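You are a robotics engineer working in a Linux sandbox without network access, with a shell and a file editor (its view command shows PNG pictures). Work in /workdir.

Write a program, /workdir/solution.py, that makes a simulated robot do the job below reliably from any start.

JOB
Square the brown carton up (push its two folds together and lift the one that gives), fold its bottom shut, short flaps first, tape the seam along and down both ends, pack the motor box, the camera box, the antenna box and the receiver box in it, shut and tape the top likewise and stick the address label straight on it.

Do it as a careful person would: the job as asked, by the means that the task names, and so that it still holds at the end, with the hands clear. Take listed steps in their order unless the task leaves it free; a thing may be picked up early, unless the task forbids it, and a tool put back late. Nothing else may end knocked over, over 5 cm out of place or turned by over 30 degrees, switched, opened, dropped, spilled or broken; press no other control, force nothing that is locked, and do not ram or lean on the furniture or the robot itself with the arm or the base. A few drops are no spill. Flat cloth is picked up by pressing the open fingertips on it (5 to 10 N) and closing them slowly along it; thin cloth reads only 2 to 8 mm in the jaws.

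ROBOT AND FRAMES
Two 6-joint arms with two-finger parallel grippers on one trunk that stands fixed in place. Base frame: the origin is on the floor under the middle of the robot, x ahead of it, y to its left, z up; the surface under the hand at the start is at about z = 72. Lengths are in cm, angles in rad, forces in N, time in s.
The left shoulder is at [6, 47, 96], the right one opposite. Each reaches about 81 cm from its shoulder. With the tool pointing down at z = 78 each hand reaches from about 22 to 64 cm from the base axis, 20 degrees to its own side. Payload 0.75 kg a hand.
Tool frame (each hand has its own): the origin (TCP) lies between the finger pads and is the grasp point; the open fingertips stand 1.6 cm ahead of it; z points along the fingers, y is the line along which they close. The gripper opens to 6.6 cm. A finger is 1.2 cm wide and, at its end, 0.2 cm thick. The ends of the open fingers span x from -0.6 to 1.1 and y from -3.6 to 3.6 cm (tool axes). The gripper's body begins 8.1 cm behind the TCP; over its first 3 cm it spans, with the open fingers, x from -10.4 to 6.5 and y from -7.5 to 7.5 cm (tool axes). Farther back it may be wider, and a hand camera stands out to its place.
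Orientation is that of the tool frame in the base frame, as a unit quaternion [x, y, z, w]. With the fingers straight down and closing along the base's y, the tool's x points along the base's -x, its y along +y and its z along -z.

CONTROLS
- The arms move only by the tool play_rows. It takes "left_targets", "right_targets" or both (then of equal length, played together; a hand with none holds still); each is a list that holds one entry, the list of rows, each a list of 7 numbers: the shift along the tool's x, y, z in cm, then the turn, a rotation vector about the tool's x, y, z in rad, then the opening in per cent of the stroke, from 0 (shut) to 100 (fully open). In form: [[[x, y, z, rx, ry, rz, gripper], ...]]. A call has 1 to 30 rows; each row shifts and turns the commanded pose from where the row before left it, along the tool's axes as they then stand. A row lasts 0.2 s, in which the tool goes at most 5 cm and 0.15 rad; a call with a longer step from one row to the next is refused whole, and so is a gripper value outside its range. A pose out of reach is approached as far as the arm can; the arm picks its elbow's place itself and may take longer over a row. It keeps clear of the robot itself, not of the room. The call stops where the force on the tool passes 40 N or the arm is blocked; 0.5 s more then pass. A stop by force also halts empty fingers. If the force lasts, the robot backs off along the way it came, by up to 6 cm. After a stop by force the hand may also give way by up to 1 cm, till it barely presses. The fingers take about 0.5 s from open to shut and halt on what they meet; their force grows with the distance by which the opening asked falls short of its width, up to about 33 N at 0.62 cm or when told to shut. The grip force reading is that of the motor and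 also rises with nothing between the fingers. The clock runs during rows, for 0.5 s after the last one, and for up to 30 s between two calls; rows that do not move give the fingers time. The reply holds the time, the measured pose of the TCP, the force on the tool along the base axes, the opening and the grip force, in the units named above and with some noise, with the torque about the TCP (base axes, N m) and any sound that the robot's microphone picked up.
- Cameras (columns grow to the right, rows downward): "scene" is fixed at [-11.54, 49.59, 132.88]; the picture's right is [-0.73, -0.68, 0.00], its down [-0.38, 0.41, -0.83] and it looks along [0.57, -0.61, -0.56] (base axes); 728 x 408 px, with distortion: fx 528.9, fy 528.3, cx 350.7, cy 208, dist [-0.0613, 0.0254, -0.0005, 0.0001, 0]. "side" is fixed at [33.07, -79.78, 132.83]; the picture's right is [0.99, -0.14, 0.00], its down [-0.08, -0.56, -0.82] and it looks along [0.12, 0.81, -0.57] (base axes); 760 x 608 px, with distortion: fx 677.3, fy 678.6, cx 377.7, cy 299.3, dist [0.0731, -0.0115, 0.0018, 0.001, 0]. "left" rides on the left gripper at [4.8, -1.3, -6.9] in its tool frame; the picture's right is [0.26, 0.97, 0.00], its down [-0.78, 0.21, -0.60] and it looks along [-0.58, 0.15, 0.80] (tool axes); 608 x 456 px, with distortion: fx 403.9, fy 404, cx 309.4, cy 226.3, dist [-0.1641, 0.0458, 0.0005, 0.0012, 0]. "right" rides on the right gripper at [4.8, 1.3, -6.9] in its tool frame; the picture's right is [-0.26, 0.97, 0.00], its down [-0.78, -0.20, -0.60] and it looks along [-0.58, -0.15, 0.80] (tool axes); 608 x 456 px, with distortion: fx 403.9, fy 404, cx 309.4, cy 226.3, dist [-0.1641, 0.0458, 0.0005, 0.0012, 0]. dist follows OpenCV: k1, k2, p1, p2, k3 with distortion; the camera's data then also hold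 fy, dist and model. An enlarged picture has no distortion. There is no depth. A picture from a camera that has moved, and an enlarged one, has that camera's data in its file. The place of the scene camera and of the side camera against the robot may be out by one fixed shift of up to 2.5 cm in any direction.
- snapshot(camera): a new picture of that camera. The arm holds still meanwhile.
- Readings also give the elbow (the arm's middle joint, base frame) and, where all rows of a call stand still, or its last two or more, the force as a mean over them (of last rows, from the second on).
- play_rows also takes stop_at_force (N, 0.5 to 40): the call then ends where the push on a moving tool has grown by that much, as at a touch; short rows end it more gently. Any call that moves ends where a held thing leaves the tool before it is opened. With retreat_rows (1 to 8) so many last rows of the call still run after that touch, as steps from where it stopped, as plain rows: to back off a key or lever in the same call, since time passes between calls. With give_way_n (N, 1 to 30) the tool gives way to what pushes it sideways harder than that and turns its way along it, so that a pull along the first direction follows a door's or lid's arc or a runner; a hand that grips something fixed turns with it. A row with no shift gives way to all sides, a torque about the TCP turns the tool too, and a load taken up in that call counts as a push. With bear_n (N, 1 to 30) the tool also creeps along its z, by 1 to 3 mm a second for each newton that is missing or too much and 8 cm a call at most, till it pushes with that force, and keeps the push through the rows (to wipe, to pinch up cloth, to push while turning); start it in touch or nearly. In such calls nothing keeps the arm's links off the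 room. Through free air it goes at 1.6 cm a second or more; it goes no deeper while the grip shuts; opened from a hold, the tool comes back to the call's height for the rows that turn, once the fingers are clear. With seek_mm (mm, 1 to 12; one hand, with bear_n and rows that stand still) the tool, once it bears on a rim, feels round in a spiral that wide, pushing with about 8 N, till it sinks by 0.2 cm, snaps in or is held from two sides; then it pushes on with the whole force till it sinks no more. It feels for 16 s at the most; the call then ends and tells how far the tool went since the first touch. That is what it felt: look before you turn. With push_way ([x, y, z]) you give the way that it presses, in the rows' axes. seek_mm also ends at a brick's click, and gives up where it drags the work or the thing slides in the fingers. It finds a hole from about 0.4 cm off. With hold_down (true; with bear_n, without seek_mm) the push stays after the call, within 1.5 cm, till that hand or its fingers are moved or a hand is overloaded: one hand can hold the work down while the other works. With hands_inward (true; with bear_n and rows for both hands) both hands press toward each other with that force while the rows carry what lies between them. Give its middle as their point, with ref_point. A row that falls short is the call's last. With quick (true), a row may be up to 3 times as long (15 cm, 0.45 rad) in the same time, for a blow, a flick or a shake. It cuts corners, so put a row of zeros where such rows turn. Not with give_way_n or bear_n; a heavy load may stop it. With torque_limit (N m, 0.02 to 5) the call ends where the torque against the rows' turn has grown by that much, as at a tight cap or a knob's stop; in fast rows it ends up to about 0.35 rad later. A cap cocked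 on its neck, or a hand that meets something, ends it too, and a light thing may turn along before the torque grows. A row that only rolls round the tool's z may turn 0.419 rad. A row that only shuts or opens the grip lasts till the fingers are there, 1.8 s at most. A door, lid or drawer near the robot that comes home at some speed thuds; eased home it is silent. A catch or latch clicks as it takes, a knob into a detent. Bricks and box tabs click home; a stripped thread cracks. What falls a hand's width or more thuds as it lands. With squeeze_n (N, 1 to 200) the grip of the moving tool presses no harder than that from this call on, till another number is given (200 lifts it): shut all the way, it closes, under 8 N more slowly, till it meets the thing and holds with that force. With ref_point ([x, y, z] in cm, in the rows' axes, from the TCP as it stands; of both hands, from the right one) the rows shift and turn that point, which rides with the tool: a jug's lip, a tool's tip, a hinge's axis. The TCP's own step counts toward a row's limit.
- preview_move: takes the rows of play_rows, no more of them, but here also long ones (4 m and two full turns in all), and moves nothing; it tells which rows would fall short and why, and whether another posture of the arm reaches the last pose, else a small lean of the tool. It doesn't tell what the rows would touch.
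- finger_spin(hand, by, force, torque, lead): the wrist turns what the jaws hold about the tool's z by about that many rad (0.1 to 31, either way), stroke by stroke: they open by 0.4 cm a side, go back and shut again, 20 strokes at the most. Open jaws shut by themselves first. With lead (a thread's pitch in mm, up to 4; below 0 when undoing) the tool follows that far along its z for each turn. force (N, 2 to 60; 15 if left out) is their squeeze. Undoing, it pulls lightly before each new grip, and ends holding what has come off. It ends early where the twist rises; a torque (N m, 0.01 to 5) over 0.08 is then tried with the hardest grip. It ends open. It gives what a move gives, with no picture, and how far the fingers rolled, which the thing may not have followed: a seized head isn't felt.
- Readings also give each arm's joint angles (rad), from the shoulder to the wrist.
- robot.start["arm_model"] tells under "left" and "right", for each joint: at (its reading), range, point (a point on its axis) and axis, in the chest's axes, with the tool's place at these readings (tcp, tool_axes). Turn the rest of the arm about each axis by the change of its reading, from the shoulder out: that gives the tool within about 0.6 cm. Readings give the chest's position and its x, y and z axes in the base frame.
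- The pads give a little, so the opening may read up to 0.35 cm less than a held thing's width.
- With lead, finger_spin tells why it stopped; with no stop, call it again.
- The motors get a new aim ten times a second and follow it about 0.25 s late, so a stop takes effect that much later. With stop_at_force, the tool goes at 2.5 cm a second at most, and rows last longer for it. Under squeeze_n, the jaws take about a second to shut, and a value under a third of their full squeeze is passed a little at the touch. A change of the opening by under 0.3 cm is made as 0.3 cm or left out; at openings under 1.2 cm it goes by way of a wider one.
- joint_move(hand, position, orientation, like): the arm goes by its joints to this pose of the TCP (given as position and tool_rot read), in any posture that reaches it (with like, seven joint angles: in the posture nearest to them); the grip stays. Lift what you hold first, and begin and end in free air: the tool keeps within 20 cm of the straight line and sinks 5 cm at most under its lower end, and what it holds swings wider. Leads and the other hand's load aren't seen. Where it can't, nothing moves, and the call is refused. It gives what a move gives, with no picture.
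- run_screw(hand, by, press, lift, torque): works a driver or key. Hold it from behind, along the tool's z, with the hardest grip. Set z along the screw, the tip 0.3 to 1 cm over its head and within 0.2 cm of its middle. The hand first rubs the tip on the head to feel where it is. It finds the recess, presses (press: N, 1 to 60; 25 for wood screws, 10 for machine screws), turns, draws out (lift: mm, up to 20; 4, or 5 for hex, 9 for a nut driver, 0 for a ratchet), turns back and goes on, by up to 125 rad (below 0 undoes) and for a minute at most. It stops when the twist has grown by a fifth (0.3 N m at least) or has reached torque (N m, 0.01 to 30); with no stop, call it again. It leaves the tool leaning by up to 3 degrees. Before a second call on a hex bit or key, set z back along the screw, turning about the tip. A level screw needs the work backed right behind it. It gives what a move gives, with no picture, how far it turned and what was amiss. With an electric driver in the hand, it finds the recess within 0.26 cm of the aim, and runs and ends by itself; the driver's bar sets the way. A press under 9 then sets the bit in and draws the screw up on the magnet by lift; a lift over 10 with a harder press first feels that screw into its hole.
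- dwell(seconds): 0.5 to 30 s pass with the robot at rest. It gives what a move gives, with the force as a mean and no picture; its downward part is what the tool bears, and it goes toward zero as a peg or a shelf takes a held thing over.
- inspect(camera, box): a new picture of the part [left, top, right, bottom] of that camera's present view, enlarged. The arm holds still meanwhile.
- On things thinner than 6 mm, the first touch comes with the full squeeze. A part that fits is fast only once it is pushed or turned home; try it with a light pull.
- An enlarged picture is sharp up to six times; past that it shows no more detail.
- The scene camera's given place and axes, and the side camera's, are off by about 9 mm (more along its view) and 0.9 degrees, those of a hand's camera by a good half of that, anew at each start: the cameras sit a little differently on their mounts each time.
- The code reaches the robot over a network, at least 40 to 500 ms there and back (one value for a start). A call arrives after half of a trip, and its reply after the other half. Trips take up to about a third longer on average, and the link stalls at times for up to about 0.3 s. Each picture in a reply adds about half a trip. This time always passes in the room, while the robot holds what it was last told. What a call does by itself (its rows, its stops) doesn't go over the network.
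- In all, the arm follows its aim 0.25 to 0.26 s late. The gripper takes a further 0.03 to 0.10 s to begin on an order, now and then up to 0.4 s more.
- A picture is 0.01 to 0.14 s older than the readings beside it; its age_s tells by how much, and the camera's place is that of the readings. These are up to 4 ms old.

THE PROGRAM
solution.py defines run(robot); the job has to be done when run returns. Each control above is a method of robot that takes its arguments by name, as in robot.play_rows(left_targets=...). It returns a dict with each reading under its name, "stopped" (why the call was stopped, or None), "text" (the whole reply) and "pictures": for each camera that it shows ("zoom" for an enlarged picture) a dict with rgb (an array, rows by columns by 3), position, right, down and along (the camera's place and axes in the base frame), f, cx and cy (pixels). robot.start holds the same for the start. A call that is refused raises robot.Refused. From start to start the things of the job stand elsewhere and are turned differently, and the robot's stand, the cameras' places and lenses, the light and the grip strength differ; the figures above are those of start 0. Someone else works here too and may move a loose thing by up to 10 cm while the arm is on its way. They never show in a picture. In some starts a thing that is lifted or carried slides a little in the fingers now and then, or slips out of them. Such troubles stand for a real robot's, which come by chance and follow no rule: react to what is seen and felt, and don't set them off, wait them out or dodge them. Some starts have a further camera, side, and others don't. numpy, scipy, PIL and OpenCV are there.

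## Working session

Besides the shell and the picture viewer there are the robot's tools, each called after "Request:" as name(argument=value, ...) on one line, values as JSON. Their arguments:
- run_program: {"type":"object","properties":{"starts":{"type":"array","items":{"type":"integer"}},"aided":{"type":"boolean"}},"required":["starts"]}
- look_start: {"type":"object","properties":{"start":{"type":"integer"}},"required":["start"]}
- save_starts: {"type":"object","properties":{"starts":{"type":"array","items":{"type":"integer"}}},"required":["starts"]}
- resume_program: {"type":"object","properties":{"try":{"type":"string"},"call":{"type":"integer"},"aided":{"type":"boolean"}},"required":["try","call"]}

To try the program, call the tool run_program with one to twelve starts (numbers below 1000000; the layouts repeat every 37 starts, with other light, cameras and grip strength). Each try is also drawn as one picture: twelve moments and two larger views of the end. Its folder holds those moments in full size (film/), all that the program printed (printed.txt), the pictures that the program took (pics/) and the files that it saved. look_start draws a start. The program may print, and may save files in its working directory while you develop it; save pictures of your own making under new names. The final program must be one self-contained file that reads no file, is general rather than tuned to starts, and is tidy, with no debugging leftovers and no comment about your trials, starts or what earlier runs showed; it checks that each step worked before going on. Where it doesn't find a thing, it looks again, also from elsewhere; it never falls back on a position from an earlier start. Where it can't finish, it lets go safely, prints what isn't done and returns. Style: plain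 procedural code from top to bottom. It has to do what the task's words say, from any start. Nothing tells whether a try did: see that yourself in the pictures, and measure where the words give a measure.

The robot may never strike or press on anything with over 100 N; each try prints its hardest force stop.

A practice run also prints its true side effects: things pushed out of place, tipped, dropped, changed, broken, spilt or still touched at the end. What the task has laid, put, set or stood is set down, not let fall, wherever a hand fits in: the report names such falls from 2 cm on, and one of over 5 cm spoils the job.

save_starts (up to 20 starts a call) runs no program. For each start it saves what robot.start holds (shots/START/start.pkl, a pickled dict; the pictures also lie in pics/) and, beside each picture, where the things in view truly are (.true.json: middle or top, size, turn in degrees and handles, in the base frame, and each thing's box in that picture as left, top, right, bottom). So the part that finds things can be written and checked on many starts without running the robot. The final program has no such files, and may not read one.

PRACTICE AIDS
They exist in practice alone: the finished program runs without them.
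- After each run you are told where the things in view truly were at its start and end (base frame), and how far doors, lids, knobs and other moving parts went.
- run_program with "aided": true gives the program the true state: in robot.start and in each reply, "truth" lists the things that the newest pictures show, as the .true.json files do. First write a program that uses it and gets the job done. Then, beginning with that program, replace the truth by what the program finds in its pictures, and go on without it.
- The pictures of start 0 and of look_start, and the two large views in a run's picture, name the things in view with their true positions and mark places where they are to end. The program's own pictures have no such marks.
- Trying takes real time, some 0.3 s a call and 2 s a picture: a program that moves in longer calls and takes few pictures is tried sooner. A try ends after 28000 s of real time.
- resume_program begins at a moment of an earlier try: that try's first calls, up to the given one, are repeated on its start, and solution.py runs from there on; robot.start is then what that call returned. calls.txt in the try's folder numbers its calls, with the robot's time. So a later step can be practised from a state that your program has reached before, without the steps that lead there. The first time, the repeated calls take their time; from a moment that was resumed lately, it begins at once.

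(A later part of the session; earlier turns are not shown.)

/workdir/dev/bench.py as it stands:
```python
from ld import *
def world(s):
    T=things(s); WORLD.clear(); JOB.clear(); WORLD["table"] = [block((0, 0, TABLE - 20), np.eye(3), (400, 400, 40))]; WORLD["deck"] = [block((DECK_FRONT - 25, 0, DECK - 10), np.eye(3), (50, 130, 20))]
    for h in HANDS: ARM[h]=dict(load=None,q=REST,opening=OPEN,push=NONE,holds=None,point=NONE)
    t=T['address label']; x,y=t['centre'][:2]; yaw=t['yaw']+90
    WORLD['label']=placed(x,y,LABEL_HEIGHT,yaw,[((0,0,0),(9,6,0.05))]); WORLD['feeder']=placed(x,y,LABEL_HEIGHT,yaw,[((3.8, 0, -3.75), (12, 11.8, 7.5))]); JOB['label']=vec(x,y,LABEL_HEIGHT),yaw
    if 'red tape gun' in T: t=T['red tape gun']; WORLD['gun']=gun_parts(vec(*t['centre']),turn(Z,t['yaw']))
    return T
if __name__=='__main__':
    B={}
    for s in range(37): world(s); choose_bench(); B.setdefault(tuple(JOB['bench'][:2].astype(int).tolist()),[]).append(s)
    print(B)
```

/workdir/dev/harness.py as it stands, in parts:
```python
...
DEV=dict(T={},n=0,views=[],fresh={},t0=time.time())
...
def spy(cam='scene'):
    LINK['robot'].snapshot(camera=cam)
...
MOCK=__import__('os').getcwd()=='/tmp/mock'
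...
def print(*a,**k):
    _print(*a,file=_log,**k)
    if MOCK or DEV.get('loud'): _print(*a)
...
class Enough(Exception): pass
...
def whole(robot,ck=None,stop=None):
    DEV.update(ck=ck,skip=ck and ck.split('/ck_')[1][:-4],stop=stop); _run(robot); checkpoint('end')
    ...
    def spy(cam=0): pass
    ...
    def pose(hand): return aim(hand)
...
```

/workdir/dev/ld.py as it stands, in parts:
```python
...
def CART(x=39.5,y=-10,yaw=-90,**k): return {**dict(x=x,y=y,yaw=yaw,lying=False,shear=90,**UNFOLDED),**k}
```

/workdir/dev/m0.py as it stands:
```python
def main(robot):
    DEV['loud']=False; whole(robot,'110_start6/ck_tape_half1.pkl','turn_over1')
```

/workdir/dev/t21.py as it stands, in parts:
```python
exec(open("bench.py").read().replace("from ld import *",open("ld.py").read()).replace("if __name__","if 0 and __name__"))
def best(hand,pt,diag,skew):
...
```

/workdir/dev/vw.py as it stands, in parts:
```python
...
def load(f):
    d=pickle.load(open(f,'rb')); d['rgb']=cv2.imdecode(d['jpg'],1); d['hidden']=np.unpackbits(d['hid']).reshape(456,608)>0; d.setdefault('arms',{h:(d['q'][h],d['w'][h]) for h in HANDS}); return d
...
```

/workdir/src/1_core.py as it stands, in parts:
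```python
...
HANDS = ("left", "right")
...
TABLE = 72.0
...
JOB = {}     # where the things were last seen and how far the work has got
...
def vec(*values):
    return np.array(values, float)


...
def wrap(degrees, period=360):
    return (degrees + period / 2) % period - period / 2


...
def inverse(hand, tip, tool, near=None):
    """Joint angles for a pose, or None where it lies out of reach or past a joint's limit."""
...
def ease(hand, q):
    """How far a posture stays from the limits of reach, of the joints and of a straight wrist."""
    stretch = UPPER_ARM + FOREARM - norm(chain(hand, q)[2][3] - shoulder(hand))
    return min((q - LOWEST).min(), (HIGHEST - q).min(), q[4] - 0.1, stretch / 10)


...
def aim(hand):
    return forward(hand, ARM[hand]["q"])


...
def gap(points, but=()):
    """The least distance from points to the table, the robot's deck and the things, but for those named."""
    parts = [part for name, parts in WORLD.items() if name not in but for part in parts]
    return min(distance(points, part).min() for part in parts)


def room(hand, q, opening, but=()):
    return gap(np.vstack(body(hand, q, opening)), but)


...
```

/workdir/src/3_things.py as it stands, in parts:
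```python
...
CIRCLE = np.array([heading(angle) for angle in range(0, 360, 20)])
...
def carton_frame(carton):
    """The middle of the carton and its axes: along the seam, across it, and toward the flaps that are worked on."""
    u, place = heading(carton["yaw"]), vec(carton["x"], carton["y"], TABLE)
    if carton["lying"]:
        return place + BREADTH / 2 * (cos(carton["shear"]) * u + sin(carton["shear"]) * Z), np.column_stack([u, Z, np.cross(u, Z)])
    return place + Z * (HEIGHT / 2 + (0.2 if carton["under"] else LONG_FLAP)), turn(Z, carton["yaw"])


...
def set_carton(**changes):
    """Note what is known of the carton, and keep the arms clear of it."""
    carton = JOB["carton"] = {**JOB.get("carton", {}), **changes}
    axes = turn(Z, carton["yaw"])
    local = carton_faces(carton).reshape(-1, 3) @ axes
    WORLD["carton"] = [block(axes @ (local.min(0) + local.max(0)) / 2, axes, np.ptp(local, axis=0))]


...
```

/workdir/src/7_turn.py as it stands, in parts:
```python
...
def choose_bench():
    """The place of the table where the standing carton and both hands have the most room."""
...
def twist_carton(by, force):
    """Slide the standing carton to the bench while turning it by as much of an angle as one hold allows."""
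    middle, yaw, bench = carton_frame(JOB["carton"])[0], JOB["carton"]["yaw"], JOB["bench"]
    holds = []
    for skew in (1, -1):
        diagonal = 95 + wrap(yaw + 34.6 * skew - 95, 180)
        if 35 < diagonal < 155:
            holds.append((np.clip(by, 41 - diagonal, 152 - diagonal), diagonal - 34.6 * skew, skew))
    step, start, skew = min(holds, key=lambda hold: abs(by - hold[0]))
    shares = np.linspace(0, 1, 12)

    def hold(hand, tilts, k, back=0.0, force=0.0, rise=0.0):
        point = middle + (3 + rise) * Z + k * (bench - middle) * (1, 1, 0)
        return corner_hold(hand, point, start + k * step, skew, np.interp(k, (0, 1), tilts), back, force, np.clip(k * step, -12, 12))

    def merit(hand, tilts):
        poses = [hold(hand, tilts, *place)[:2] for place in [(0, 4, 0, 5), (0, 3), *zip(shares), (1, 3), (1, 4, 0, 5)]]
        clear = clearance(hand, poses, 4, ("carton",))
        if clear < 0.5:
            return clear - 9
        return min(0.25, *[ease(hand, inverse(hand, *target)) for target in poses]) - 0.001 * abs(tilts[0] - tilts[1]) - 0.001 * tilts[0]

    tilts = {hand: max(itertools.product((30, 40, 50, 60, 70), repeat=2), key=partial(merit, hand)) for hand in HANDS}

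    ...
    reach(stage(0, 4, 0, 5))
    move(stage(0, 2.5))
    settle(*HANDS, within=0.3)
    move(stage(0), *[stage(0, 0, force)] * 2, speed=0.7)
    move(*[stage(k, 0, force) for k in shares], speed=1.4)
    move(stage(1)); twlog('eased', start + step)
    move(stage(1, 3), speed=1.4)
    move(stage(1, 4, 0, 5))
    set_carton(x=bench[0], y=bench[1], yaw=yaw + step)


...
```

```bash
cd /workdir && python3 - <<'E'
import re
p='src/7_turn.py'; s=open(p).read()
s=s.replace('''    """Slide the standing carton to the bench while turning it by as much of an angle as one hold allows."""
    middle, yaw, bench = carton_frame(JOB["carton"])[0], JOB["carton"]["yaw"], JOB["bench"]
    holds = []
    for skew in (1, -1):
        diagonal = 95 + wrap(yaw + 34.6 * skew - 95, 180)
        if 35 < diagonal < 155:
            holds.append((np.clip(by, 41 - diagonal, 152 - diagonal), diagonal - 34.6 * skew, skew))
    step, start, skew = min(holds, key=lambda hold: abs(by - hold[0]))
''','''    """Slide the standing carton to the bench while turning it by as much of an angle as one hold allows.

    Between two holds it stands farther from the robot's deck, if there is room.
    """
    middle, yaw, goal = carton_frame(JOB["carton"])[0], JOB["carton"]["yaw"], JOB["bench"]
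    holds = []
    for skew in (1, -1):
        diagonal = 102 + wrap(yaw + 34.6 * skew - 102, 180)
        if 44 < diagonal < 160:
            holds.append((np.clip(by, 48 - diagonal, 158 - diagonal), diagonal - 34.6 * skew, skew))
    step, start, skew = min(holds, key=lambda hold: abs(by - hold[0]))
    if abs(by - step) > 7:
        places = np.linspace(vec(39.5, -10, TABLE), goal, 6)
        goal = next((place for place in places if gap(place + 14 * CIRCLE + 4 * Z, ("table", "carton")) > 1.5), goal)
''')
s=s.replace("k * (bench - middle) * (1, 1, 0)","k * (goal - middle) * (1, 1, 0)").replace("set_carton(x=bench[0], y=bench[1], yaw=yaw + step)","set_carton(x=goal[0], y=goal[1], yaw=yaw + step)")
open(p,'w').write(s)
E
cd dev && cat > t20.py <<'E'
exec(open("bench.py").read().replace("from ld import *",open("ld.py").read()).replace("if __name__","if 0 and __name__"))
def move(*st,**k):
    for s in st:
        for h,t in s.items():
            if t[0] is None: continue
            q=inverse(h,*t[:2]); L[h].append((-9,-9,0) if q is None else (ease(h,q),room(h,q,4,('carton',)),np.degrees(np.arcsin(-t[1][2,2]))))
reach=lambda s: move(s); settle=lambda *a,**k:0; twlog=lambda *a:0
for s in (0,7,12,13,20,30,21,32):
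  world(s); choose_bench(); print(s,JOB['bench'])
  for under in (0,90):
    JOB['carton']=CART(JOB['bench'][0],JOB['bench'][1],-270,near=90,far=90,left=95,right=95,under=under)
    for k in range(2):
        L={h:[] for h in HANDS}; yaw=JOB['carton']['yaw']
        twist_carton(wrap(-90-yaw-30)+30,5); c=JOB['carton']; print('   ',under,'%.0f -> %.0f (%.1f %.1f)'%(yaw,c['yaw'],c['x'],c['y']),*['%s e%.2f r%.1f t%.0f-%.0f'%(h[0],*np.min(L[h],0)[:2],L[h][0][2],L[h][-1][2]) for h in HANDS],end=' |')
    print()
E
time python3 t20.py; cd ..; W=200 dev/lg 110_start9 | sed -n '/square_up1/,$p' | head -60
```

```text
0 [ 39. -10.  72.]
    0 -270 -> -167 (39.5 -10.0) l e0.31 r6.2 t40-60 r e0.26 r6.7 t30-40 |    0 -167 -> -90 (39.0 -10.0) l e0.33 r7.0 t30-60 r e0.43 r6.7 t30-30 |
    90 -270 -> -167 (39.5 -10.0) l e0.24 r0.9 t60-60 r e0.25 r3.7 t50-50 |    90 -167 -> -90 (39.0 -10.0) l e0.23 r3.5 t50-70 r e0.26 r2.2 t40-40 |
7 [ 37. -10.  72.]
    0 -270 -> -167 (39.5 -10.0) l e0.31 r6.2 t40-60 r e0.26 r5.1 t30-40 |    0 -167 -> -90 (37.0 -10.0) l e0.32 r6.9 t30-60 r e0.43 r6.7 t30-30 |
    90 -270 -> -167 (39.5 -10.0) l e0.24 r0.9 t60-60 r e0.25 r2.8 t50-50 |    90 -167 -> -90 (37.0 -10.0) l e0.23 r2.5 t50-70 r e0.26 r2.2 t40-40 |
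12 [ 37. -16.  72.]
    0 -270 -> -167 (39.5 -10.0) l e0.25 r6.2 t30-60 r e0.26 r5.1 t30-40 |    0 -167 -> -90 (37.0 -16.0) l e0.33 r7.0 t30-60 r e0.43 r6.7 t30-30 |
    90 -270 -> -167 (39.5 -10.0) l e0.20 r0.9 t50-60 r e0.25 r2.8 t50-50 |    90 -167 -> -90 (37.0 -16.0) l e0.23 r3.3 t50-60 r e0.26 r2.2 t40-40 |
13 [ 37. -14.  72.]
    0 -270 -> -167 (39.5 -10.0) l e0.32 r6.2 t40-60 r e0.26 r5.1 t30-40 |    0 -167 -> -90 (37.0 -14.0) l e0.33 r6.9 t30-60 r e0.43 r6.7 t30-30 |
    90 -270 -> -167 (39.5 -10.0) l e0.26 r1.6 t50-70 r e0.25 r2.8 t50-50 |    90 -167 -> -90 (37.0 -14.0) l e0.23 r3.4 t50-70 r e0.26 r2.2 t40-40 |
20 [ 37. -17.  72.]
    0 -270 -> -167 (39.5 -10.0) l e0.26 r6.2 t30-60 r e0.26 r5.1 t30-40 |    0 -167 -> -90 (37.0 -17.0) l e0.33 r7.0 t30-60 r e0.43 r6.7 t30-30 |
    90 -270 -> -167 (39.5 -10.0) l e0.16 r0.9 t50-60 r e0.25 r2.8 t50-50 |    90 -167 -> -90 (37.0 -17.0) l e0.23 r3.3 t50-60 r e0.26 r2.2 t40-40 |
30 [ 37. -14.  72.]
    0 -270 -> -167 (38.5 -11.6) l e0.25 r5.6 t30-60 r e0.28 r5.1 t30-30 |    0 -167 -> -90 (37.0 -14.0) l e0.33 r7.0 t30-60 r e0.41 r5.9 t30-30 |
    90 -270 -> -167 (38.5 -11.6) l e0.26 r0.9 t50-70 r e0.31 r2.8 t50-50 |    90 -167 -> -90 (37.0 -14.0) l e0.22 r1.0 t50-70 r e0.39 r2.9 t50-50 |
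21 [ 39. -10.  72.]
    0 -270 -> -167 (39.5 -10.0) l e0.31 r6.2 t40-60 r e0.26 r6.7 t30-40 |    0 -167 -> -90 (39.0 -10.0) l e0.33 r8.1 t30-60 r e0.43 r6.7 t30-30 |
    90 -270 -> -167 (39.5 -10.0) l e0.24 r0.9 t60-60 r e0.25 r3.7 t50-50 |    90 -167 -> -90 (39.0 -10.0) l e0.23 r2.3 t50-70 r e0.26 r2.2 t40-40 |
32 [ 39. -10.  72.]
    0 -270 -> -167 (39.5 -10.0) l e0.31 r6.2 t40-60 r e0.26 r6.7 t30-40 |    0 -167 -> -90 (39.0 -10.0) l e0.33 r9.1 t30-60 r e0.43 r6.7 t30-30 |
    90 -270 -> -167 (39.5 -10.0) l e0.24 r0.9 t60-60 r e0.25 r3.7 t50-50 |    90 -167 -> -90 (39.0 -10.0) l e0.23 r5.2 t50-70 r e0.26 r2.2 t40-40 |
CHECKPOINT square_up1 call 116 t=198.2 real=211
201.5 carton x 37.9 y -7.4 yaw -89.3 S24 err [-0.6 -0.1 -0.1] yaw -0.3 q=0.96
228.7 carton x 39.0 y -12.7 yaw -85.1 S155 err [-1.4 -0.9 6.2] yaw 6.9 q=0.84
carton [39.2, 2.2, 72.2] -92.0 0 Bb=0 Fb~0.4 Lb=0 Rb=-0
CHECKPOINT stand_up1 call 131 t=228.7 real=241
240.5 STOP stopped in row 5 (left hand): the force on the tool passed its limit at 40 N (the readings are from after the stop); the commanded pose is now the measured one
TROUBLE 240.5 call 137 stand_up:1391 > roll_carton:1380 > move:413 > play:375 stopped in row 5 (left hand): the force on the tool passed its limit at 40 N (the readings are from after the stop); the c
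stand up: stopped in row 5 (left hand): the force on the tool passed its limit at 40 N (the readings are from after the stop); the commanded pose is now the measured one
251.4 STOP stopped in row 4 (left hand): the force on the tool passed its limit at 40 N (the readings are from after the stop); the commanded pose is now the measured one
TROUBLE 251.4 call 147 stand_up:1391 > roll_carton:1380 > move:413 > play:375 stopped in row 4 (left hand): the force on the tool passed its limit at 40 N (the readings are from after the stop); the c
stand up: stopped in row 4 (left hand): the force on the tool passed its limit at 40 N (the readings are from after the stop); the commanded pose is now the measured one
261.9 STOP stopped in row 3 (left hand): the force on the tool passed its limit at 47 N (the readings are from after the stop); the commanded pose is now the measured one
TROUBLE 261.9 call 157 stand_up:1391 > roll_carton:1380 > move:413 > play:375 stopped in row 3 (left hand): the force on the tool passed its limit at 47 N (the readings are from after the stop); the c
stand up: stopped in row 3 (left hand): the force on the tool passed its limit at 47 N (the readings are from after the stop); the commanded pose is now the measured one
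272.7 STOP stopped in row 3 (left hand): the force on the tool passed its limit at 40 N (the readings are from after the stop); the commanded pose is now the measured one
TROUBLE 272.7 call 167 stand_up:1391 > roll_carton:1380 > move:413 > play:375 stopped in row 3 (left hand): the force on the tool passed its limit at 40 N (the readings are from after the stop); the c
stand up: stopped in row 3 (left hand): the force on the tool passed its limit at 40 N (the readings are from after the stop); the commanded pose is now the measured one
carton [39.0, 2.4, 72.2] -91.0 0 Bb~0 Fb=0.4 Lb=0 Rb=-0
Stopped, because stopped in row 3 (left hand): the force on the tool passed its limit at 40 N (the readings are from after the stop); the commanded pose is now the measured one. Not done: squaring the
CHECKPOINT end call 171 t=277.9 real=283
real	0m17.665s
user	0m17.795s
sys	0m0.048s
```

```bash
cd /workdir && for r in 105_start0 110_start3 110_start6 110_start4 110_start7; do echo == $r; W=150 dev/lg $r | sed -n '/square_up1/,/fold_flaps1/p' | grep -v -e '^stand up' -e STOP | head -14; done; ls runs/110_start9 runs/110_start9/pics | head -50; cat dev/sv.py; cat dev/sc.py
```

```text
== 105_start0
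CHECKPOINT square_up1 call 108 t=182.2 real=184
185.7 carton x 39.1 y -6.5 yaw -85.2 S27 err [-0.1 0.6 -0.1] yaw 0.8 q=0.95
212.7 carton x 39.4 y -6.7 yaw -83.6 S80 err [-0.2 0.4 -0. ] yaw 1.4 q=0.96
228.6 carton x 39.3 y -6.6 yaw -83.2 S85 err [-0.2 0.7 -0. ] yaw 1.8 q=0.96
243.7 carton x 39.1 y -6.5 yaw -83.2 S88 err [-0.3 0.8 -0. ] yaw 1.8 q=0.96
carton [39.4, -7.3, 72.2] -85.0 0 Bb=0 Fb~0.2 Lb=0.2 Rb=0
CHECKPOINT stand_up1 call 137 t=243.7 real=242
carton [31.2, -9.4, 84.6] -91.0 90 Bb=0 Fb=0.2 Lb=0.2 Rb=0
CHECKPOINT fold_flaps1 call 144 t=264.9 real=259
== 110_start3
== 110_start6
CHECKPOINT square_up1 call 115 t=200.6 real=217
204.4 carton x 40.3 y -7.8 yaw -89.6 S28 err [ 0.4 -0.2 -0.1] yaw -0.6 q=0.98
234.2 carton x 40.4 y -9.8 yaw -89.0 S82 err [ 0.1 -0.2 -0. ] yaw -0.0 q=0.98
250.0 carton NOT FOUND x 40.3 y -9.8 yaw -88.8 S87 err [ 0.2 0.1 -0. ] yaw 0.2 q=0.97
255.2 carton x 40.3 y -9.8 yaw -89.5 S86 err [ 0.2 0. -0. ] yaw -0.5 q=0.95
273.8 carton x 40.2 y -9.8 yaw -88.8 S88 err [ 0.2 0.3 -0. ] yaw 0.2 q=0.97
carton [40.0, -10.1, 72.2] -89.0 0 Bb=0 Fb=0.1 Lb=0 Rb=0
CHECKPOINT stand_up1 call 149 t=273.8 real=289
carton [31.3, -10.3, 84.6] -89.0 90 Bb=0 Fb=0.1 Lb=0 Rb=0
CHECKPOINT fold_flaps1 call 158 t=297.4 real=311
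== 110_start4
CHECKPOINT square_up1 call 108 t=203.2 real=220
207.0 carton x 39.7 y -7.2 yaw -88.7 S28 q=0.96
233.6 carton NOT FOUND x 35.2 y -21.2 yaw -87.1 S71 q=0.92
239.0 carton x 34.9 y -22.3 yaw -87.2 S70 q=0.96
259.1 carton x 34.9 y -21.9 yaw -85.7 S84 err [-0.1 0. -0. ] yaw 1.3 q=0.96
274.2 carton x 34.8 y -21.5 yaw -85.9 S87 err [-0.1 0.1 -0. ] yaw 1.1 q=0.96
289.3 carton x 34.6 y -21.2 yaw -85.6 S88 err [-0.1 -0.2 -0. ] yaw 0.4 q=0.96
carton [34.7, -21.1, 72.2] -86.0 0 Bb=0 Fb~0.4 Lb=0 Rb=0
CHECKPOINT stand_up1 call 147 t=289.3 real=311
carton [30.1, -10.2, 84.2] -89.0 88 Bb=0 Fb=0.4 Lb=0 Rb=0
CHECKPOINT fold_flaps1 call 156 t=313.8 real=334
== 110_start7
CHECKPOINT square_up1 call 153 t=290.6 real=259
294.0 carton x 38.0 y -13.4 yaw -86.6 S24 err [ 0.6 0. -0.1] yaw 0.4 q=0.95
325.2 carton x 37.7 y -3.2 yaw -88.1 S32 err [ 0.2 1. -0.1] yaw 0.9 q=0.95
355.3 carton x 38.1 y -3.8 yaw -91.8 S81 err [ 0.2 -0.1 -0. ] yaw 0.2 q=0.95
373.2 carton x 37.9 y -4.2 yaw -91.7 S88 err [ 0.2 0.1 -0. ] yaw 0.3 q=0.94
carton [37.7, -4.3, 72.2] -92.0 0 Bb=0 Fb~0.1 Lb=0 Rb=0
CHECKPOINT stand_up1 call 188 t=373.2 real=334
carton [37.1, -2.3, 72.2] -92.0 0 Bb=0.1 Fb~0.1 Lb=0 Rb=0
CHECKPOINT fold_flaps1 call 197 t=399.0 real=352
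runs/110_start9:
calls.txt
ck_end.pkl
ck_look_round1.pkl
ck_open_up1.pkl
ck_park_box1.pkl
ck_park_box2.pkl
ck_park_box3.pkl
ck_park_box4.pkl
ck_square_up1.pkl
ck_stand_up1.pkl
film
film.png
log.txt
pics
printed.txt
solution.py
view_0002.pkl
view_0003.pkl
view_0005.pkl
view_0006.pkl
view_0008.pkl
view_0009.pkl
view_0011.pkl
view_0012.pkl
view_0014.pkl
view_0015.pkl
view_0017.pkl
view_0018.pkl
view_0020.pkl
view_0021.pkl
view_0023.pkl
view_0024.pkl
view_0026.pkl
view_0028.pkl
view_0040.pkl
view_0042.pkl
view_0054.pkl
view_0056.pkl
view_0066.pkl
view_0068.pkl
view_0080.pkl
view_0082.pkl
view_0094.pkl
view_0095.pkl
view_0102.pkl
view_0103.pkl
view_0118.pkl
view_0119.pkl
view_0130.pkl
#!/usr/bin/env python3
"sv.py RUN [first [count [step]]] : recorded views with the WORLD of the following view drawn in"
from vw import *
run=glob.glob('/workdir/runs/'+sys.argv[1]+'*')[0]; fs=sorted(glob.glob(run+'/view_*.pkl')); a=[int(x) for x in sys.argv[2:]]+[None]*3
V=[load(f) for f in fs]; idx=list(range(len(V))); idx=idx[a[0]:] if a[0] is None or a[0]<=0 else [i for i in idx if V[i]['n']>=a[0]]; idx=idx[::a[2]][:a[1] or 12]; ims=[]
for i in idx:
    v=V[i]; im=v['rgb'].copy(); im[v['hidden']]=im[v['hidden']]*0.6+np.array([0,0,50]); W=next((w for w in V[i+1:] if w['t']>v['t']),v)['WORLD']
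    if not os.environ.get('RAW'):
      for n,ps in W.items():
        if n not in('table','deck','unseen'):
            for p in ps: outline(im,v,corners(p))
    else: im=v['rgb'].copy()
    cv2.putText(im,'%d %s t%s'%(v['n'],v['hand'][0],v['t']),(4,22),0,0.8,(255,255,0),2); ims.append(im)
sheet(ims,min(len(ims),4 if len(ims)>6 else 3 if len(ims)>4 or len(ims)==3 else 2),400 if len(ims)>6 else 500)
#!/usr/bin/env python3
"sc.py RUN [first [count]] : the run's spy pictures, cropped"
import sys,glob,cv2,numpy as np,os
fs=sorted(glob.glob(glob.glob('/workdir/runs/'+sys.argv[1]+'*')[0]+'/pics/*_s*.png'),key=lambda f:int(os.path.basename(f).split('_')[0])); a=[int(x) for x in sys.argv[2:]]+[0,6][len(sys.argv)-2:]
ims=[]
for f in fs[a[0]:][:a[1]]:
    im=cv2.imread(f); im=im[20:380,170:590] if 'scene' in f else cv2.resize(im[60:600,60:690],(420,360)); im=(255*(im/255.)**0.75).astype('u1'); cv2.putText(im,os.path.basename(f)[:-4],(4,14),0,0.5,(0,255,255),1); ims.append(im)
n=min(len(ims),3 if len(ims)!=4 else 2); ims+=[ims[0]*0]*(-len(ims)%n)
cv2.imwrite('/workdir/v/a.jpg',np.vstack([np.hstack(ims[i:i+n]) for i in range(0,len(ims),n)]),[cv2.IMWRITE_JPEG_QUALITY,88])
```

```bash
cd /workdir && cat src/2_sight.py
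```

```text
# ---------------------------------------------------------------- pictures

LENS = {hand: vec(4.76, 1.26 * SIDE[hand], -8.52) for hand in HANDS}
GAZE = {hand: unit(vec(-0.58, -0.15 * SIDE[hand], 0.8)) for hand in HANDS}


def picture(hand):
    """A picture of a hand's camera without distortion, with the readings that belong to it."""
    shot = LINK["robot"].snapshot(camera=hand)["pictures"][hand]
    lens = np.array([[shot["f"], 0, shot["cx"]], [0, shot.get("fy", shot["f"]), shot["cy"]], [0, 0, 1]])
    rgb = cv2.undistort(shot["rgb"], lens, np.asarray(shot.get("dist", np.zeros(5)), float))
    axes = Rotation.from_matrix(np.column_stack([shot["right"], shot["down"], shot["along"]])).as_matrix()
    view = dict(hand=hand, rgb=rgb, lens=lens, read=(read_joints(hand), np.asarray(shot["position"], float), axes),
                arms={arm: (read_joints(arm), width(arm)) for arm in HANDS})
    place(view, ARM[hand]["offset"], ARM[hand]["mount"])
    hide_arms(view, 14 if "white" in ARM[hand] else 30)
    return view


def hide_arms(view, margin):
    parts = [body(hand, q + ARM[hand]["offset"], opening) for hand, (q, opening) in view["arms"].items()]
    own = HANDS.index(view["hand"])
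    view["hidden"] = cover(view, parts[own][:2] + parts[own][7:], margin) | cover(view, parts[1 - own], margin // 2)


def place(view, offset, mount):
    """Work out where the camera truly was, given the joints' offsets and the error of its mount."""
    q, eye, axes = view["read"]
    read_tip, read_tool = forward(view["hand"], q)
    tip, tool = forward(view["hand"], q + offset)
    view["eye"] = tip + tool @ (read_tool.T @ (eye - read_tip) + mount[:3])
    view["axes"] = tool @ read_tool.T @ axes @ cv2.Rodrigues(mount[3:])[0]


def project(view, points):
    seen = (points - view["eye"]) @ view["axes"]
    return (seen / np.maximum(seen[..., 2:], 0.5)) @ view["lens"][:2].T


def rays(view, pixels):
    return np.column_stack([pixels, np.ones(len(pixels))]) @ np.linalg.inv(view["lens"]).T @ view["axes"].T


def cover(view, shapes, margin=0, scale=1.0):
    """A mask of the pixels that convex sets of points cover."""
    mask = np.zeros([round(side * scale) for side in view["rgb"].shape[:2]], np.uint8)
    for points in shapes:
        points = points[(points - view["eye"]) @ view["axes"][:, 2] > 0.5]
        if len(points) > 2:
            pixels = np.clip((project(view, points) + 0.5) * scale - 0.5, -4000, 4000)
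            cv2.fillConvexPoly(mask, cv2.convexHull(np.round(pixels * 8).astype(np.int32)), 1, shift=3)
    return cv2.dilate(mask, np.ones((2 * margin + 1,) * 2, np.uint8)) > 0 if margin else mask > 0


# ---------------------------------------------------------------- calibration

def landmarks(view):
    grey = cv2.resize(cv2.cvtColor(view["rgb"], cv2.COLOR_RGB2GRAY), None, fx=2, fy=2, interpolation=cv2.INTER_CUBIC)
    mask = cv2.resize((~view["hidden"]).astype(np.uint8), grey.shape[::-1], interpolation=cv2.INTER_NEAREST)
    marks, looks = cv2.SIFT_create(1500, contrastThreshold=0.02).detectAndCompute(grey, mask)
    if len(marks) < 2:
        return np.zeros((0, 3)), None
    pixels = (np.array([mark.pt for mark in marks]) - 0.75) / 2
    return rays(view, pixels) @ view["axes"], looks


def crossing(eyes0, rays0, eyes1, rays1):
    """Where pairs of rays come nearest, and by what angle they miss each other."""
    rays0, rays1 = (r / np.linalg.norm(r, axis=1, keepdims=True) for r in (rays0, rays1))
    base, normal = eyes1 - eyes0, np.cross(rays0, rays1)
    square = (normal**2).sum(1) + 1e-9
    depth = (np.cross(base, rays1) * normal).sum(1) / square
    spread = np.sqrt((np.cross(base, rays0)**2).sum(1) + (np.cross(base, rays1)**2).sum(1))
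    return eyes0 + rays0 * depth[:, None], (base * normal).sum(1) / spread


def pair_landmarks(views):
    """Rows of (first view, second view, ray in the first, ray in the second) for landmarks seen twice."""
    marks, pairs = [landmarks(view) for view in views], []
    for i, j in itertools.combinations(range(len(views)), 2):
        if marks[i][1] is None or marks[j][1] is None or norm(views[i]["eye"] - views[j]["eye"]) < 3:
            continue
        alike = np.array([(a.queryIdx, a.trainIdx) for a, b in cv2.BFMatcher().knnMatch(marks[i][1], marks[j][1], k=2)
                          if a.distance < 0.72 * b.distance], int).reshape(-1, 2)
        first, second = marks[i][0][alike[:, 0]], marks[j][0][alike[:, 1]]
        points, miss = crossing(views[i]["eye"], first @ views[i]["axes"].T, views[j]["eye"], second @ views[j]["axes"].T)
        likely = (np.abs(miss) < 0.14) & (np.abs(points[:, 2] - TABLE - 10) < 35) & (points[:, 0] > 10)
        if likely.sum() >= 10:
            first, second = first[likely], second[likely]
            fits = cv2.findEssentialMat(first[:, :2], second[:, :2], np.eye(3), cv2.RANSAC, 0.999, 0.003)[1]
            if fits is not None and fits.sum() >= 10:
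                kept = np.flatnonzero(fits)
                pairs += [(i, j, *first[k], *second[k]) for k in kept[::1 + len(kept) // 120]]
    return np.array(pairs).reshape(-1, 8)


def calibrate(views):
    """Find the joints' offsets and the cameras' mount errors that make all views agree.

    Returns the landmarks' places, or None where the pictures do not settle it.
    """
    pairs = pair_landmarks(views)
    if len(pairs) < 150:
        return None
    i, j = pairs[:, :2].astype(int).T
    usual = np.tile(np.r_[np.radians([0.7, 0.7, 0.9, 2.5, 2.5, 2.5]), [0.5] * 3, [0.009] * 3], 2)

    def cross(x):
        for view in views:
            errors = (x * usual).reshape(2, 2, 6)[HANDS.index(view["hand"])]
            place(view, *errors)
        eyes, axes = (np.array([view[key] for view in views]) for key in ("eye", "axes"))
        return crossing(eyes[i], np.einsum("nij,nj->ni", axes[i], pairs[:, 2:5]), eyes[j], np.einsum("nij,nj->ni", axes[j], pairs[:, 5:]))

    x = np.zeros(24)
    for noise in (0.05, 0.02, 0.008, 0.004, 0.002, 0.0015):
        def misfit(x):
            miss = cross(x)[1] / noise
            return np.r_[np.sign(miss) * np.sqrt(np.log1p(miss**2)), x]
        x = least_squares(misfit, x, method="lm", max_nfev=150).x
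    points, miss = cross(x)
    good = np.abs(miss) < 0.003
    if good.mean() < 0.6:
        return None
    for hand, (offset, mount) in zip(HANDS, (x * usual).reshape(2, 2, 6)):
        ARM[hand]["q"] = ARM[hand]["q"] + offset - ARM[hand]["offset"]
        ARM[hand].update(offset=offset, mount=mount)
    for view in views:
        hide_arms(view, 14)
    for hand in HANDS:
        shades = np.vstack([shade(view)[~view["hidden"][::2, ::2]] for view in views if view["hand"] == hand])
        ARM[hand]["white"] = np.median(shades[(shades[:, 2] > 70) & (np.hypot(*shades.T[:2]) < 0.25)], axis=0)
    return points[good]


# ---------------------------------------------------------------- matching shapes to colours

# hue, its spread either way (degrees) and the least strength, in the plane of log(red/green) and log(blue/green)
COLOURS = dict(brown=(-55, 16, 0.23), orange=(-57, 22, 0.3), red=(-4, 20, 0.17), yellow=(-81, 14, 0.28),
               green=(-147, 26, 0.13), blue=(130, 30, 0.28))


def shade(view):
    """A half-size picture of log(red/green), log(blue/green) and brightness."""
    red, green, blue = cv2.split(cv2.resize(view["rgb"].astype(np.float32), None, fx=0.5, fy=0.5, interpolation=cv2.INTER_AREA) + 5)
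    return np.dstack([np.log(red / green), np.log(blue / green), (red + green + blue) / 3])


def filled(likeness):
    """A colour's map with the print and glare filled in that lie between its patches."""
    _, patches, stats, _ = cv2.connectedComponentsWithStats((likeness > 0.2).astype(np.uint8))
    mask = (patches > 0) & (stats[patches, cv2.CC_STAT_AREA] >= 5)
    count, groups = cv2.connectedComponents(cv2.dilate(mask.astype(np.uint8), np.ones((21, 21), np.uint8)))
    inside = np.full(likeness.shape, -1, np.float32)
    for group in range(1, count):
        cv2.fillConvexPoly(inside, cv2.convexHull(np.argwhere(mask & (groups == group))[:, ::-1].astype(np.int32)), 0.6)
    return np.maximum(likeness, inside)


def solid(likeness):
    """A colour's map with everything filled in that it encloses."""
    outlines, _ = cv2.findContours((likeness > 0).astype(np.uint8), cv2.RETR_EXTERNAL, cv2.CHAIN_APPROX_SIMPLE)
    inside = cv2.drawContours(np.zeros(likeness.shape, np.uint8), outlines, -1, 1, cv2.FILLED)
    return np.where(cv2.erode(inside, np.ones((3, 3), np.uint8)), 1, likeness)


def tint(view, colour):
    """From -1 to 1, how much each pixel of the half-size picture has a colour; 0 where an arm hides it."""
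    if colour not in view:
        white = ARM[view["hand"]]["white"]
        a, b, light = np.moveaxis(shade(view) - white * (1, 1, 0), -1, 0)
        strength = np.hypot(a, b)
        if colour.endswith(" box"):
            likeness = filled(tint(view, colour[:-4]))
        elif colour == "carton":
            likeness = solid(tint(view, "brown"))
        elif colour in COLOURS:
            hue, spread, least = COLOURS[colour]
            off = np.abs(wrap(np.degrees(np.arctan2(b, a)) - hue))
            likeness = np.minimum.reduce([(spread - off) / 5, (strength / least - 1) * 3, (light - 16) / 5])
        elif colour == "white":
            likeness = np.minimum((light / white[2] - 0.85) * 5, (0.19 - strength) * 15)
        else:
            likeness = np.minimum((0.68 - light / white[2]) * 8, (0.4 - strength) * 10)
        view[colour] = (np.clip(likeness, -1, 1) * ~view["hidden"][::2, ::2]).astype(np.float32)
    return view[colour]


def agreement(views, layers):
    """The sum of the tints under coloured shapes, listed from front to back, and the number of pixels that show."""
    total = count = 0
    for view in views:
        free = ~view["hidden"][::2, ::2]
        for colour, shapes in layers:
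            mask = cover(view, shapes, scale=0.5) & free
            total, count, free = total + tint(view, colour)[mask].sum(), count + np.count_nonzero(mask), free & ~mask
    return total, count


def fit(views, model, guesses, steps, bonus=0.0):
    """The values for which a model's shapes best cover their colours, and their mean tint there.

    The bonus makes up for print and glare, which leave parts of a thing without its colour.
    """
    guesses, steps = np.atleast_2d(guesses).astype(float), np.diag(steps)
    views = [view for view in views if agreement([view], model(*guesses[0]))[1] > 40]

    def misfit(x):
        total, count = agreement(views, model(*x @ steps))
        return -total - bonus * count

    def improve(x, size):
        simplex = x + np.vstack([0 * x, size * np.eye(len(x))])
        return minimize(misfit, x, method="Nelder-Mead", options=dict(initial_simplex=simplex, xatol=0.04, fatol=np.inf, maxfev=250)).x

    best = min((improve(x, 1) for x in guesses @ np.linalg.inv(steps)), key=misfit)
    best = improve(improve(best, -0.6), 0.25) @ steps
    total, count = agreement(views, model(*best))
    return best, total / (count + 100)


def in_view(views, parts):
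    """Whether the pictures between them show most of the corners of some blocks."""
    points = np.vstack([corners(part) for part in parts])
    shown = np.zeros(len(points), bool)
    for view in views:
        columns, rows = np.clip(project(view, points) + 1, 0, np.add(view["hidden"].shape[::-1], 1)).astype(int).T
        shown |= ~np.pad(view["hidden"], 1, constant_values=True)[rows, columns]
    return shown.mean() >= 0.7


def spot(views, height, patches, middle, radius, yaws):
    """Search the plane at a height for a pattern of coloured rectangles (colour, x, y, length, width, weight).

    Returns x, y and yaw of the best place within a radius of the middle.
    """
    cell, rim = 0.5, int(max(np.hypot(abs(x) + length / 2, abs(y) + wide / 2) for _, x, y, length, wide, _ in patches) * 2) + 1
    line = np.arange(-int(radius / cell) - rim, int(radius / cell) + rim + 1) * cell
    ground = np.stack(np.meshgrid(middle[0] + line, middle[1] + line, [height], indexing="ij"), -1)[:, :, 0]
    pixels = [((project(view, ground) - 0.5) / 2).astype(np.float32) for view in views]
    maps = {}
    for colour in {patch[0] for patch in patches}:
        layers = [cv2.remap(tint(view, colour), where, None, cv2.INTER_LINEAR) for view, where in zip(views, pixels)]
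        maps[colour] = sum(layers) / (sum(np.abs(layer) for layer in layers) + 0.5)
    near = np.stack(np.meshgrid(*[np.arange(-rim, rim + 1) * cell] * 2, indexing="ij"), -1)
    outside = np.hypot(*np.meshgrid(line, line)) > radius
    found = []
    for yaw in yaws:
        local, score = near @ turn(Z, yaw)[:2, :2], 0
        for colour, x, y, length, wide, weight in patches:
            inside = (np.abs(local - (x, y)) < (length / 2, wide / 2)).all(-1).astype(np.float32)
            score = score + weight * cv2.filter2D(maps[colour], -1, inside / inside.sum())
        i, j = np.unravel_index(np.argmax(score - 99 * outside), outside.shape)
        found.append((score[i, j], *ground[i, j, :2], yaw))
    return np.array(max(found)[1:])
```

```bash
cd /workdir && python3 - <<'E'
import pickle
c=pickle.load(open('runs/110_start7/ck_fold_flaps1.pkl','rb'))
for n,t in c['T'].items():
    if 'carton' in n: print(n,{k:v for k,v in t.items() if k not in('box','name')})
E
python3 - <<'E'
import cv2,glob
fs=sorted(glob.glob('/workdir/runs/110_start7/film/*')); print(fs)
E
sed -n '186,200p' runs/110_start7/calls.txt | cut -c1-200; cd dev; python3 sv.py 110_start7 185 8
```

```text
brown carton {'centre': [37.1, -2.3, 72.2], 'size': [22.0, 10.1, 0.4], 'yaw': -92.0, 'tilt': 0, 'foot_top_z': [72.0, 72.3], 'at': 399.0}
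brown carton inside {'top': [32.6, -2.2, 79.8], 'size': [20.8, 13.8], 'yaw': -92.0, 'at': 399.0}
brown carton back wall {'centre': [36.8, -10.5, 85.1], 'moves': 'turns', 'axis': [-1.0, 0.03, 0.0], 'pivot': [36.5, -21.5, 84.9], 'now': 123.2, 'shut_open': [90.0, 0.0], 'at': 399.0}
brown carton left wall {'centre': [37.3, 4.7, 78.7], 'moves': 'turns', 'axis': [-1.0, 0.03, 0.0], 'pivot': [37.2, 0.5, 84.9], 'now': 56.8, 'shut_open': [90.0, 0.0], 'at': 399.0}
brown carton back top flap {'centre': [45.7, -10.8, 85.1], 'handles': [[48.7, -10.9, 85.2]], 'moves': 'turns', 'axis': [0.03, 1.0, 0.0], 'pivot': [41.9, -10.7, 85.1], 'now': -0.5, 'shut_open': [90.0, 0.0], 'at': 399.0}
brown carton back bottom flap {'centre': [27.9, -10.2, 85.1], 'handles': [[24.9, -13.7, 85.1]], 'moves': 'turns', 'axis': [-0.03, -1.0, 0.0], 'pivot': [31.8, -10.4, 85.1], 'now': 0.1, 'shut_open': [90.0, 0.0], 'at': 399.0}
brown carton front top flap {'centre': [45.9, -2.6, 72.2], 'handles': [[48.9, -2.7, 72.2]], 'moves': 'turns', 'axis': [-0.03, -1.0, 0.0], 'pivot': [42.1, -2.5, 72.2], 'now': 0.6, 'shut_open': [90.0, 0.0], 'at': 397.3}
brown carton front bottom flap {'centre': [28.8, -4.0, 72.2], 'handles': [[25.9, -0.3, 72.2]], 'moves': 'turns', 'axis': [0.03, 1.0, 0.0], 'pivot': [32.6, -4.1, 72.2], 'now': 0.1, 'shut_open': [90.0, 0.0], 'at': 371.0}
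brown carton right wall {'centre': [36.6, -17.6, 78.5], 'moves': 'turns', 'axis': [-1.0, 0.03, 0.0], 'pivot': [36.7, -13.3, 72.3], 'now': 56.8, 'shut_open': [90.0, 0.0], 'at': 399.0}
brown carton left top flap {'centre': [45.8, 4.4, 78.7], 'handles': [[48.7, 4.2, 78.6]], 'moves': 'turns', 'axis': [0.02, 0.55, -0.84], 'pivot': [42.0, 4.6, 78.7], 'now': 2.1, 'shut_open': [90.0, 0.0], 'at': 399.0}
brown carton left bottom flap {'centre': [28.8, 5.0, 78.7], 'handles': [[25.8, 3.8, 80.8]], 'moves': 'turns', 'axis': [-0.02, -0.55, 0.84], 'pivot': [32.6, 4.9, 78.7], 'now': 0.0, 'shut_open': [90.0, 0.0], 'at': 399.0}
brown carton right bottom flap {'centre': [28.1, -17.3, 78.5], 'handles': [[25.2, -15.9, 76.5]], 'moves': 'turns', 'axis': [0.02, 0.55, -0.84], 'pivot': [31.9, -17.4, 78.5], 'now': 0.0, 'shut_open': [90.0, 0.0], 'at': 399.0}
carton leaflet {'centre': [71.8, -17.9, 85.3], 'size': [42.0, 19.3, 26.5], 'yaw': -95.0, 'tilt': 0, 'foot_top_z': [72.0, 98.5], 'at': 98.3}
brown carton right top flap {'centre': [45.1, -17.8, 78.5], 'handles': [[48.1, -17.9, 78.5]], 'moves': 'turns', 'axis': [-0.02, -0.55, 0.84], 'pivot': [41.3, -17.7, 78.5], 'now': 0.0, 'shut_open': [90.0, 0.0], 'at': 399.0}
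['/workdir/runs/110_start7/film/00_0s.png', '/workdir/runs/110_start7/film/01_32s.png', '/workdir/runs/110_start7/film/02_77s.png', '/workdir/runs/110_start7/film/03_97s.png', '/workdir/runs/110_start7/film/04_130s.png', '/workdir/runs/110_start7/film/05_163s.png', '/workdir/runs/110_start7/film/06_208s.png', '/workdir/runs/110_start7/film/07_262s.png', '/workdir/runs/110_start7/film/08_331s.png', '/workdir/runs/110_start7/film/09_388s.png', '/workdir/runs/110_start7/film/10_451s.png', '/workdir/runs/110_start7/film/11_512s.png']
186 373.2 s play_rows
187 373.6 s snapshot
188 374.1 s snapshot
189 381.1 s play_rows
190 382.3 s play_rows
191 383.4 s play_rows
192 384.4 s play_rows
193 385.4 s play_rows
194 387.9 s play_rows
195 394.7 s play_rows
196 397.3 s play_rows
197 399.0 s play_rows
198 402.4 s play_rows
199 402.7 s snapshot
200 403.3 s snapshot
```

View /workdir/v/a.jpg

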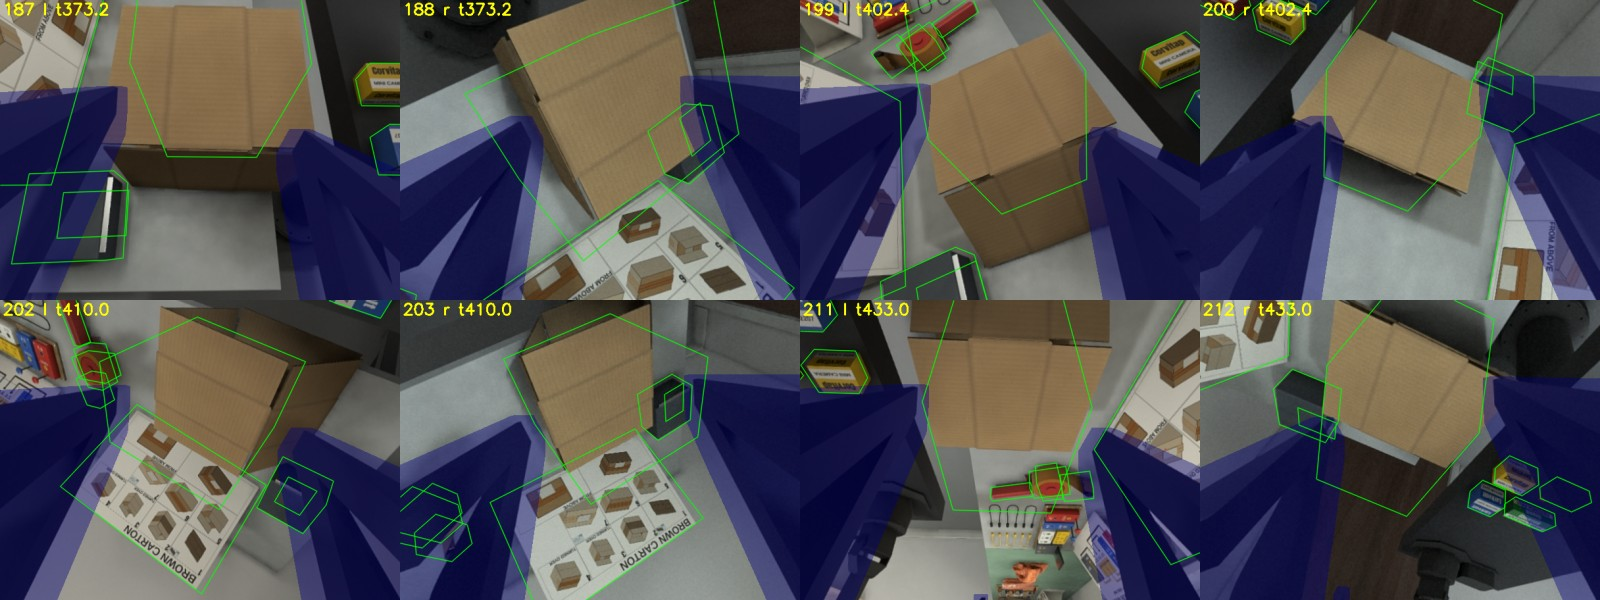

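```bash
cd /workdir && cat >> dev/harness.py <<'E'
_play=play
def play(tracks,**o):
    k=DEV.get('film')
    if not k or MOCK or o: return _play(tracks,**o)
    n=max(len(t) for t in tracks.values())
    for i in range(0,n,k):
        _play({h:t[i:i+k] or t[-1:] for h,t in tracks.items()}); spy(); T=DEV['T']; c=T['brown carton']
        print('   film',DEV['n'],c['centre'],c['yaw'],c['tilt'],'S',T.get('brown carton right wall',{}).get('now'),*[f"{h[0]} {pose(h)[0].round(1)} e{(pose(h)[0]-aim(h)[0]).round(1)}" for h in HANDS])
def filmed(name,k):
    f=globals()[name]
    def g(*a,**kw):
        DEV['film']=k
        try: return f(*a,**kw)
        finally: DEV['film']=0
    g.__name__=name; globals()[name]=g
_travel=travel
def travel(g):
    k=DEV.get('film'); DEV['film']=0
    try: return _travel(g)
    finally: DEV['film']=k
_settle=settle
def settle(*a,**kw):
    k=DEV.get('film'); DEV['film']=0
    try: return _settle(*a,**kw)
    finally: DEV['film']=k
E
cat > dev/r <<'E'
#!/bin/bash
# r [ck [stop]] : build the whole-job dev version; FILM="name:rows ..." films steps
cd /workdir; python3 - "$@" > dev/m0.py <<'P'
import sys,os
a=sys.argv[1:]+['','']
print("def main(robot):")
for f in os.environ.get('FILM','').split(): print("    filmed(%r,%s)"%tuple(f.split(':')))
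print("    DEV['loud']=%r; whole(robot,%r,%r)"%(bool(os.environ.get('LOUD')),a[0] if a[0] not in('','-') else None,a[1] or None))
P
dev/mk dev/m0.py
E
FILM="roll_carton:4" dev/r 110_start7/ck_stand_up1.pkl fold_flaps1
```

```text
09:23:38
```

Request:
resume_program(try="110_start7", call=188, aided=true)

```text
start 7: the program ran to its end; ended at 412 s after 32 calls; force stops 0; side effects: ct label on the floor; ct motor is still touched; ct camera is still touched; ct antenna is still touched; ct receiver is still touched; picture: runs/112_start7/film.png
truly, at the start (base frame, cm): brown carton middle [40.9, -16.5, 72.2], turned -96.0 degrees; motor box middle [34.8, 14.1, 74.0], turned -10.0 degrees; brown carton inside top [36.4, -16.0, 79.8], turned -96.0 degrees; camera box middle [32.8, 5.3, 73.8], turned -105.0 degrees; antenna box middle [41.9, 11.6, 73.4], turned -84.0 degrees; receiver box middle [43.7, 1.3, 73.2], turned 127.0 degrees; address label middle [53.3, 11.5, 79.5], turned -90.0 degrees; brown carton back wall middle [39.2, -31.4, 73.1], turned to 178.0 degrees (shut 90.0, open 0.0); brown carton left wall middle [41.3, -13.0, 72.8], turned to 2.0 degrees (shut 90.0, open 0.0); brown carton back top flap middle [48.1, -32.3, 73.1], turned to 0.0 degrees (shut 90.0, open 0.0); brown carton back bottom flap middle [30.4, -30.4, 73.1], turned to 0.0 degrees (shut 90.0, open 0.0); brown carton front top flap middle [49.7, -17.4, 72.2], turned to 0.0 degrees (shut 90.0, open 0.0); brown carton front bottom flap middle [32.0, -15.5, 72.2], turned to 0.0 degrees (shut 90.0, open 0.0); brown carton right wall middle [38.8, -34.9, 72.4], turned to 2.0 degrees (shut 90.0, open 0.0); brown carton left top flap middle [49.7, -13.9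, 72.8], turned to 0.0 degrees (shut 90.0, open 0.0); brown carton left bottom flap middle [32.8, -12.0, 72.8], turned to 0.0 degrees (shut 90.0, open 0.0)
truly, at the end (base frame, cm): brown carton middle [28.6, -10.1, 84.6], turned -88.0 degrees; motor box middle [13.5, 5.0, 85.3], turned -1.0 degrees; brown carton inside top [36.3, -9.9, 89.1], turned -88.0 degrees; camera box middle [13.7, -4.8, 85.1], turned 179.0 degrees; antenna box middle [3.6, 5.2, 84.7], turned 180.0 degrees; receiver box middle [3.4, -4.4, 84.5], turned -1.0 degrees; address label middle [65.7, 80.4, 0.0], turned -26.0 degrees; brown carton right bottom flap middle [36.7, -21.6, 93.1], turned to 0.0 degrees (shut 90.0, open 0.0); brown carton left bottom flap middle [35.9, 0.8, 93.1], turned to 0.0 degrees (shut 90.0, open 0.0); brown carton right wall middle [36.7, -21.6, 84.6], turned to 85.7 degrees (shut 90.0, open 0.0); brown carton left wall middle [35.9, 0.8, 84.6], turned to 85.7 degrees (shut 90.0, open 0.0); brown carton right top flap middle [36.7, -21.6, 76.2], turned to 0.0 degrees (shut 90.0, open 0.0); brown carton left top flap middle [35.9, 0.6, 76.2], turned to 2.1 degrees (shut 90.0, open 0.0); brown carton back bottom flap middle [44.0, -10.7, 93.5], turned to 0.0 degrees (shut 90.0, open 0.0); brown carton back wall middle [44.0, -10.7, 84.6], turned to 94.3 degrees (shut 90.0, open 0.0); brown carton front bottom flap middle [28.7, -10.1, 93.5], turned to 0.1 degrees (shut 90.0, open 0.0)
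truly, parts that move: brown carton back wall turns from 90 (shut) to 0 (open) degrees: 178 at the start, 80.4 to 178 on the way, 94.3 at the end; brown carton left wall turns from 90 (shut) to 0 (open) degrees: 2 at the start, 2 to 99.6 on the way, 85.7 at the end; brown carton back top flap turns from 90 (shut) to 0 (open) degrees: 0 at the start, -0.6 to 0 on the way, -0.1 at the end; brown carton back bottom flap turns from 90 (shut) to 0 (open) degrees: 0 at the start, 0 to 0 on the way, 0 at the end; brown carton front top flap turns from 90 (shut) to 0 (open) degrees: 0 at the start, 0 to 0.7 on the way, 0.7 at the end; brown carton front bottom flap turns from 90 (shut) to 0 (open) degrees: 0 at the start, 0 to 0.1 on the way, 0.1 at the end; brown carton right wall turns from 90 (shut) to 0 (open) degrees: 2 at the start, 2 to 99.6 on the way, 85.7 at the end; brown carton left top flap turns from 90 (shut) to 0 (open) degrees: 0 at the start, 0 to 2.1 on the way, 2.1 at the end
END stand_up1 t 411.4 calls 220 real 316
```

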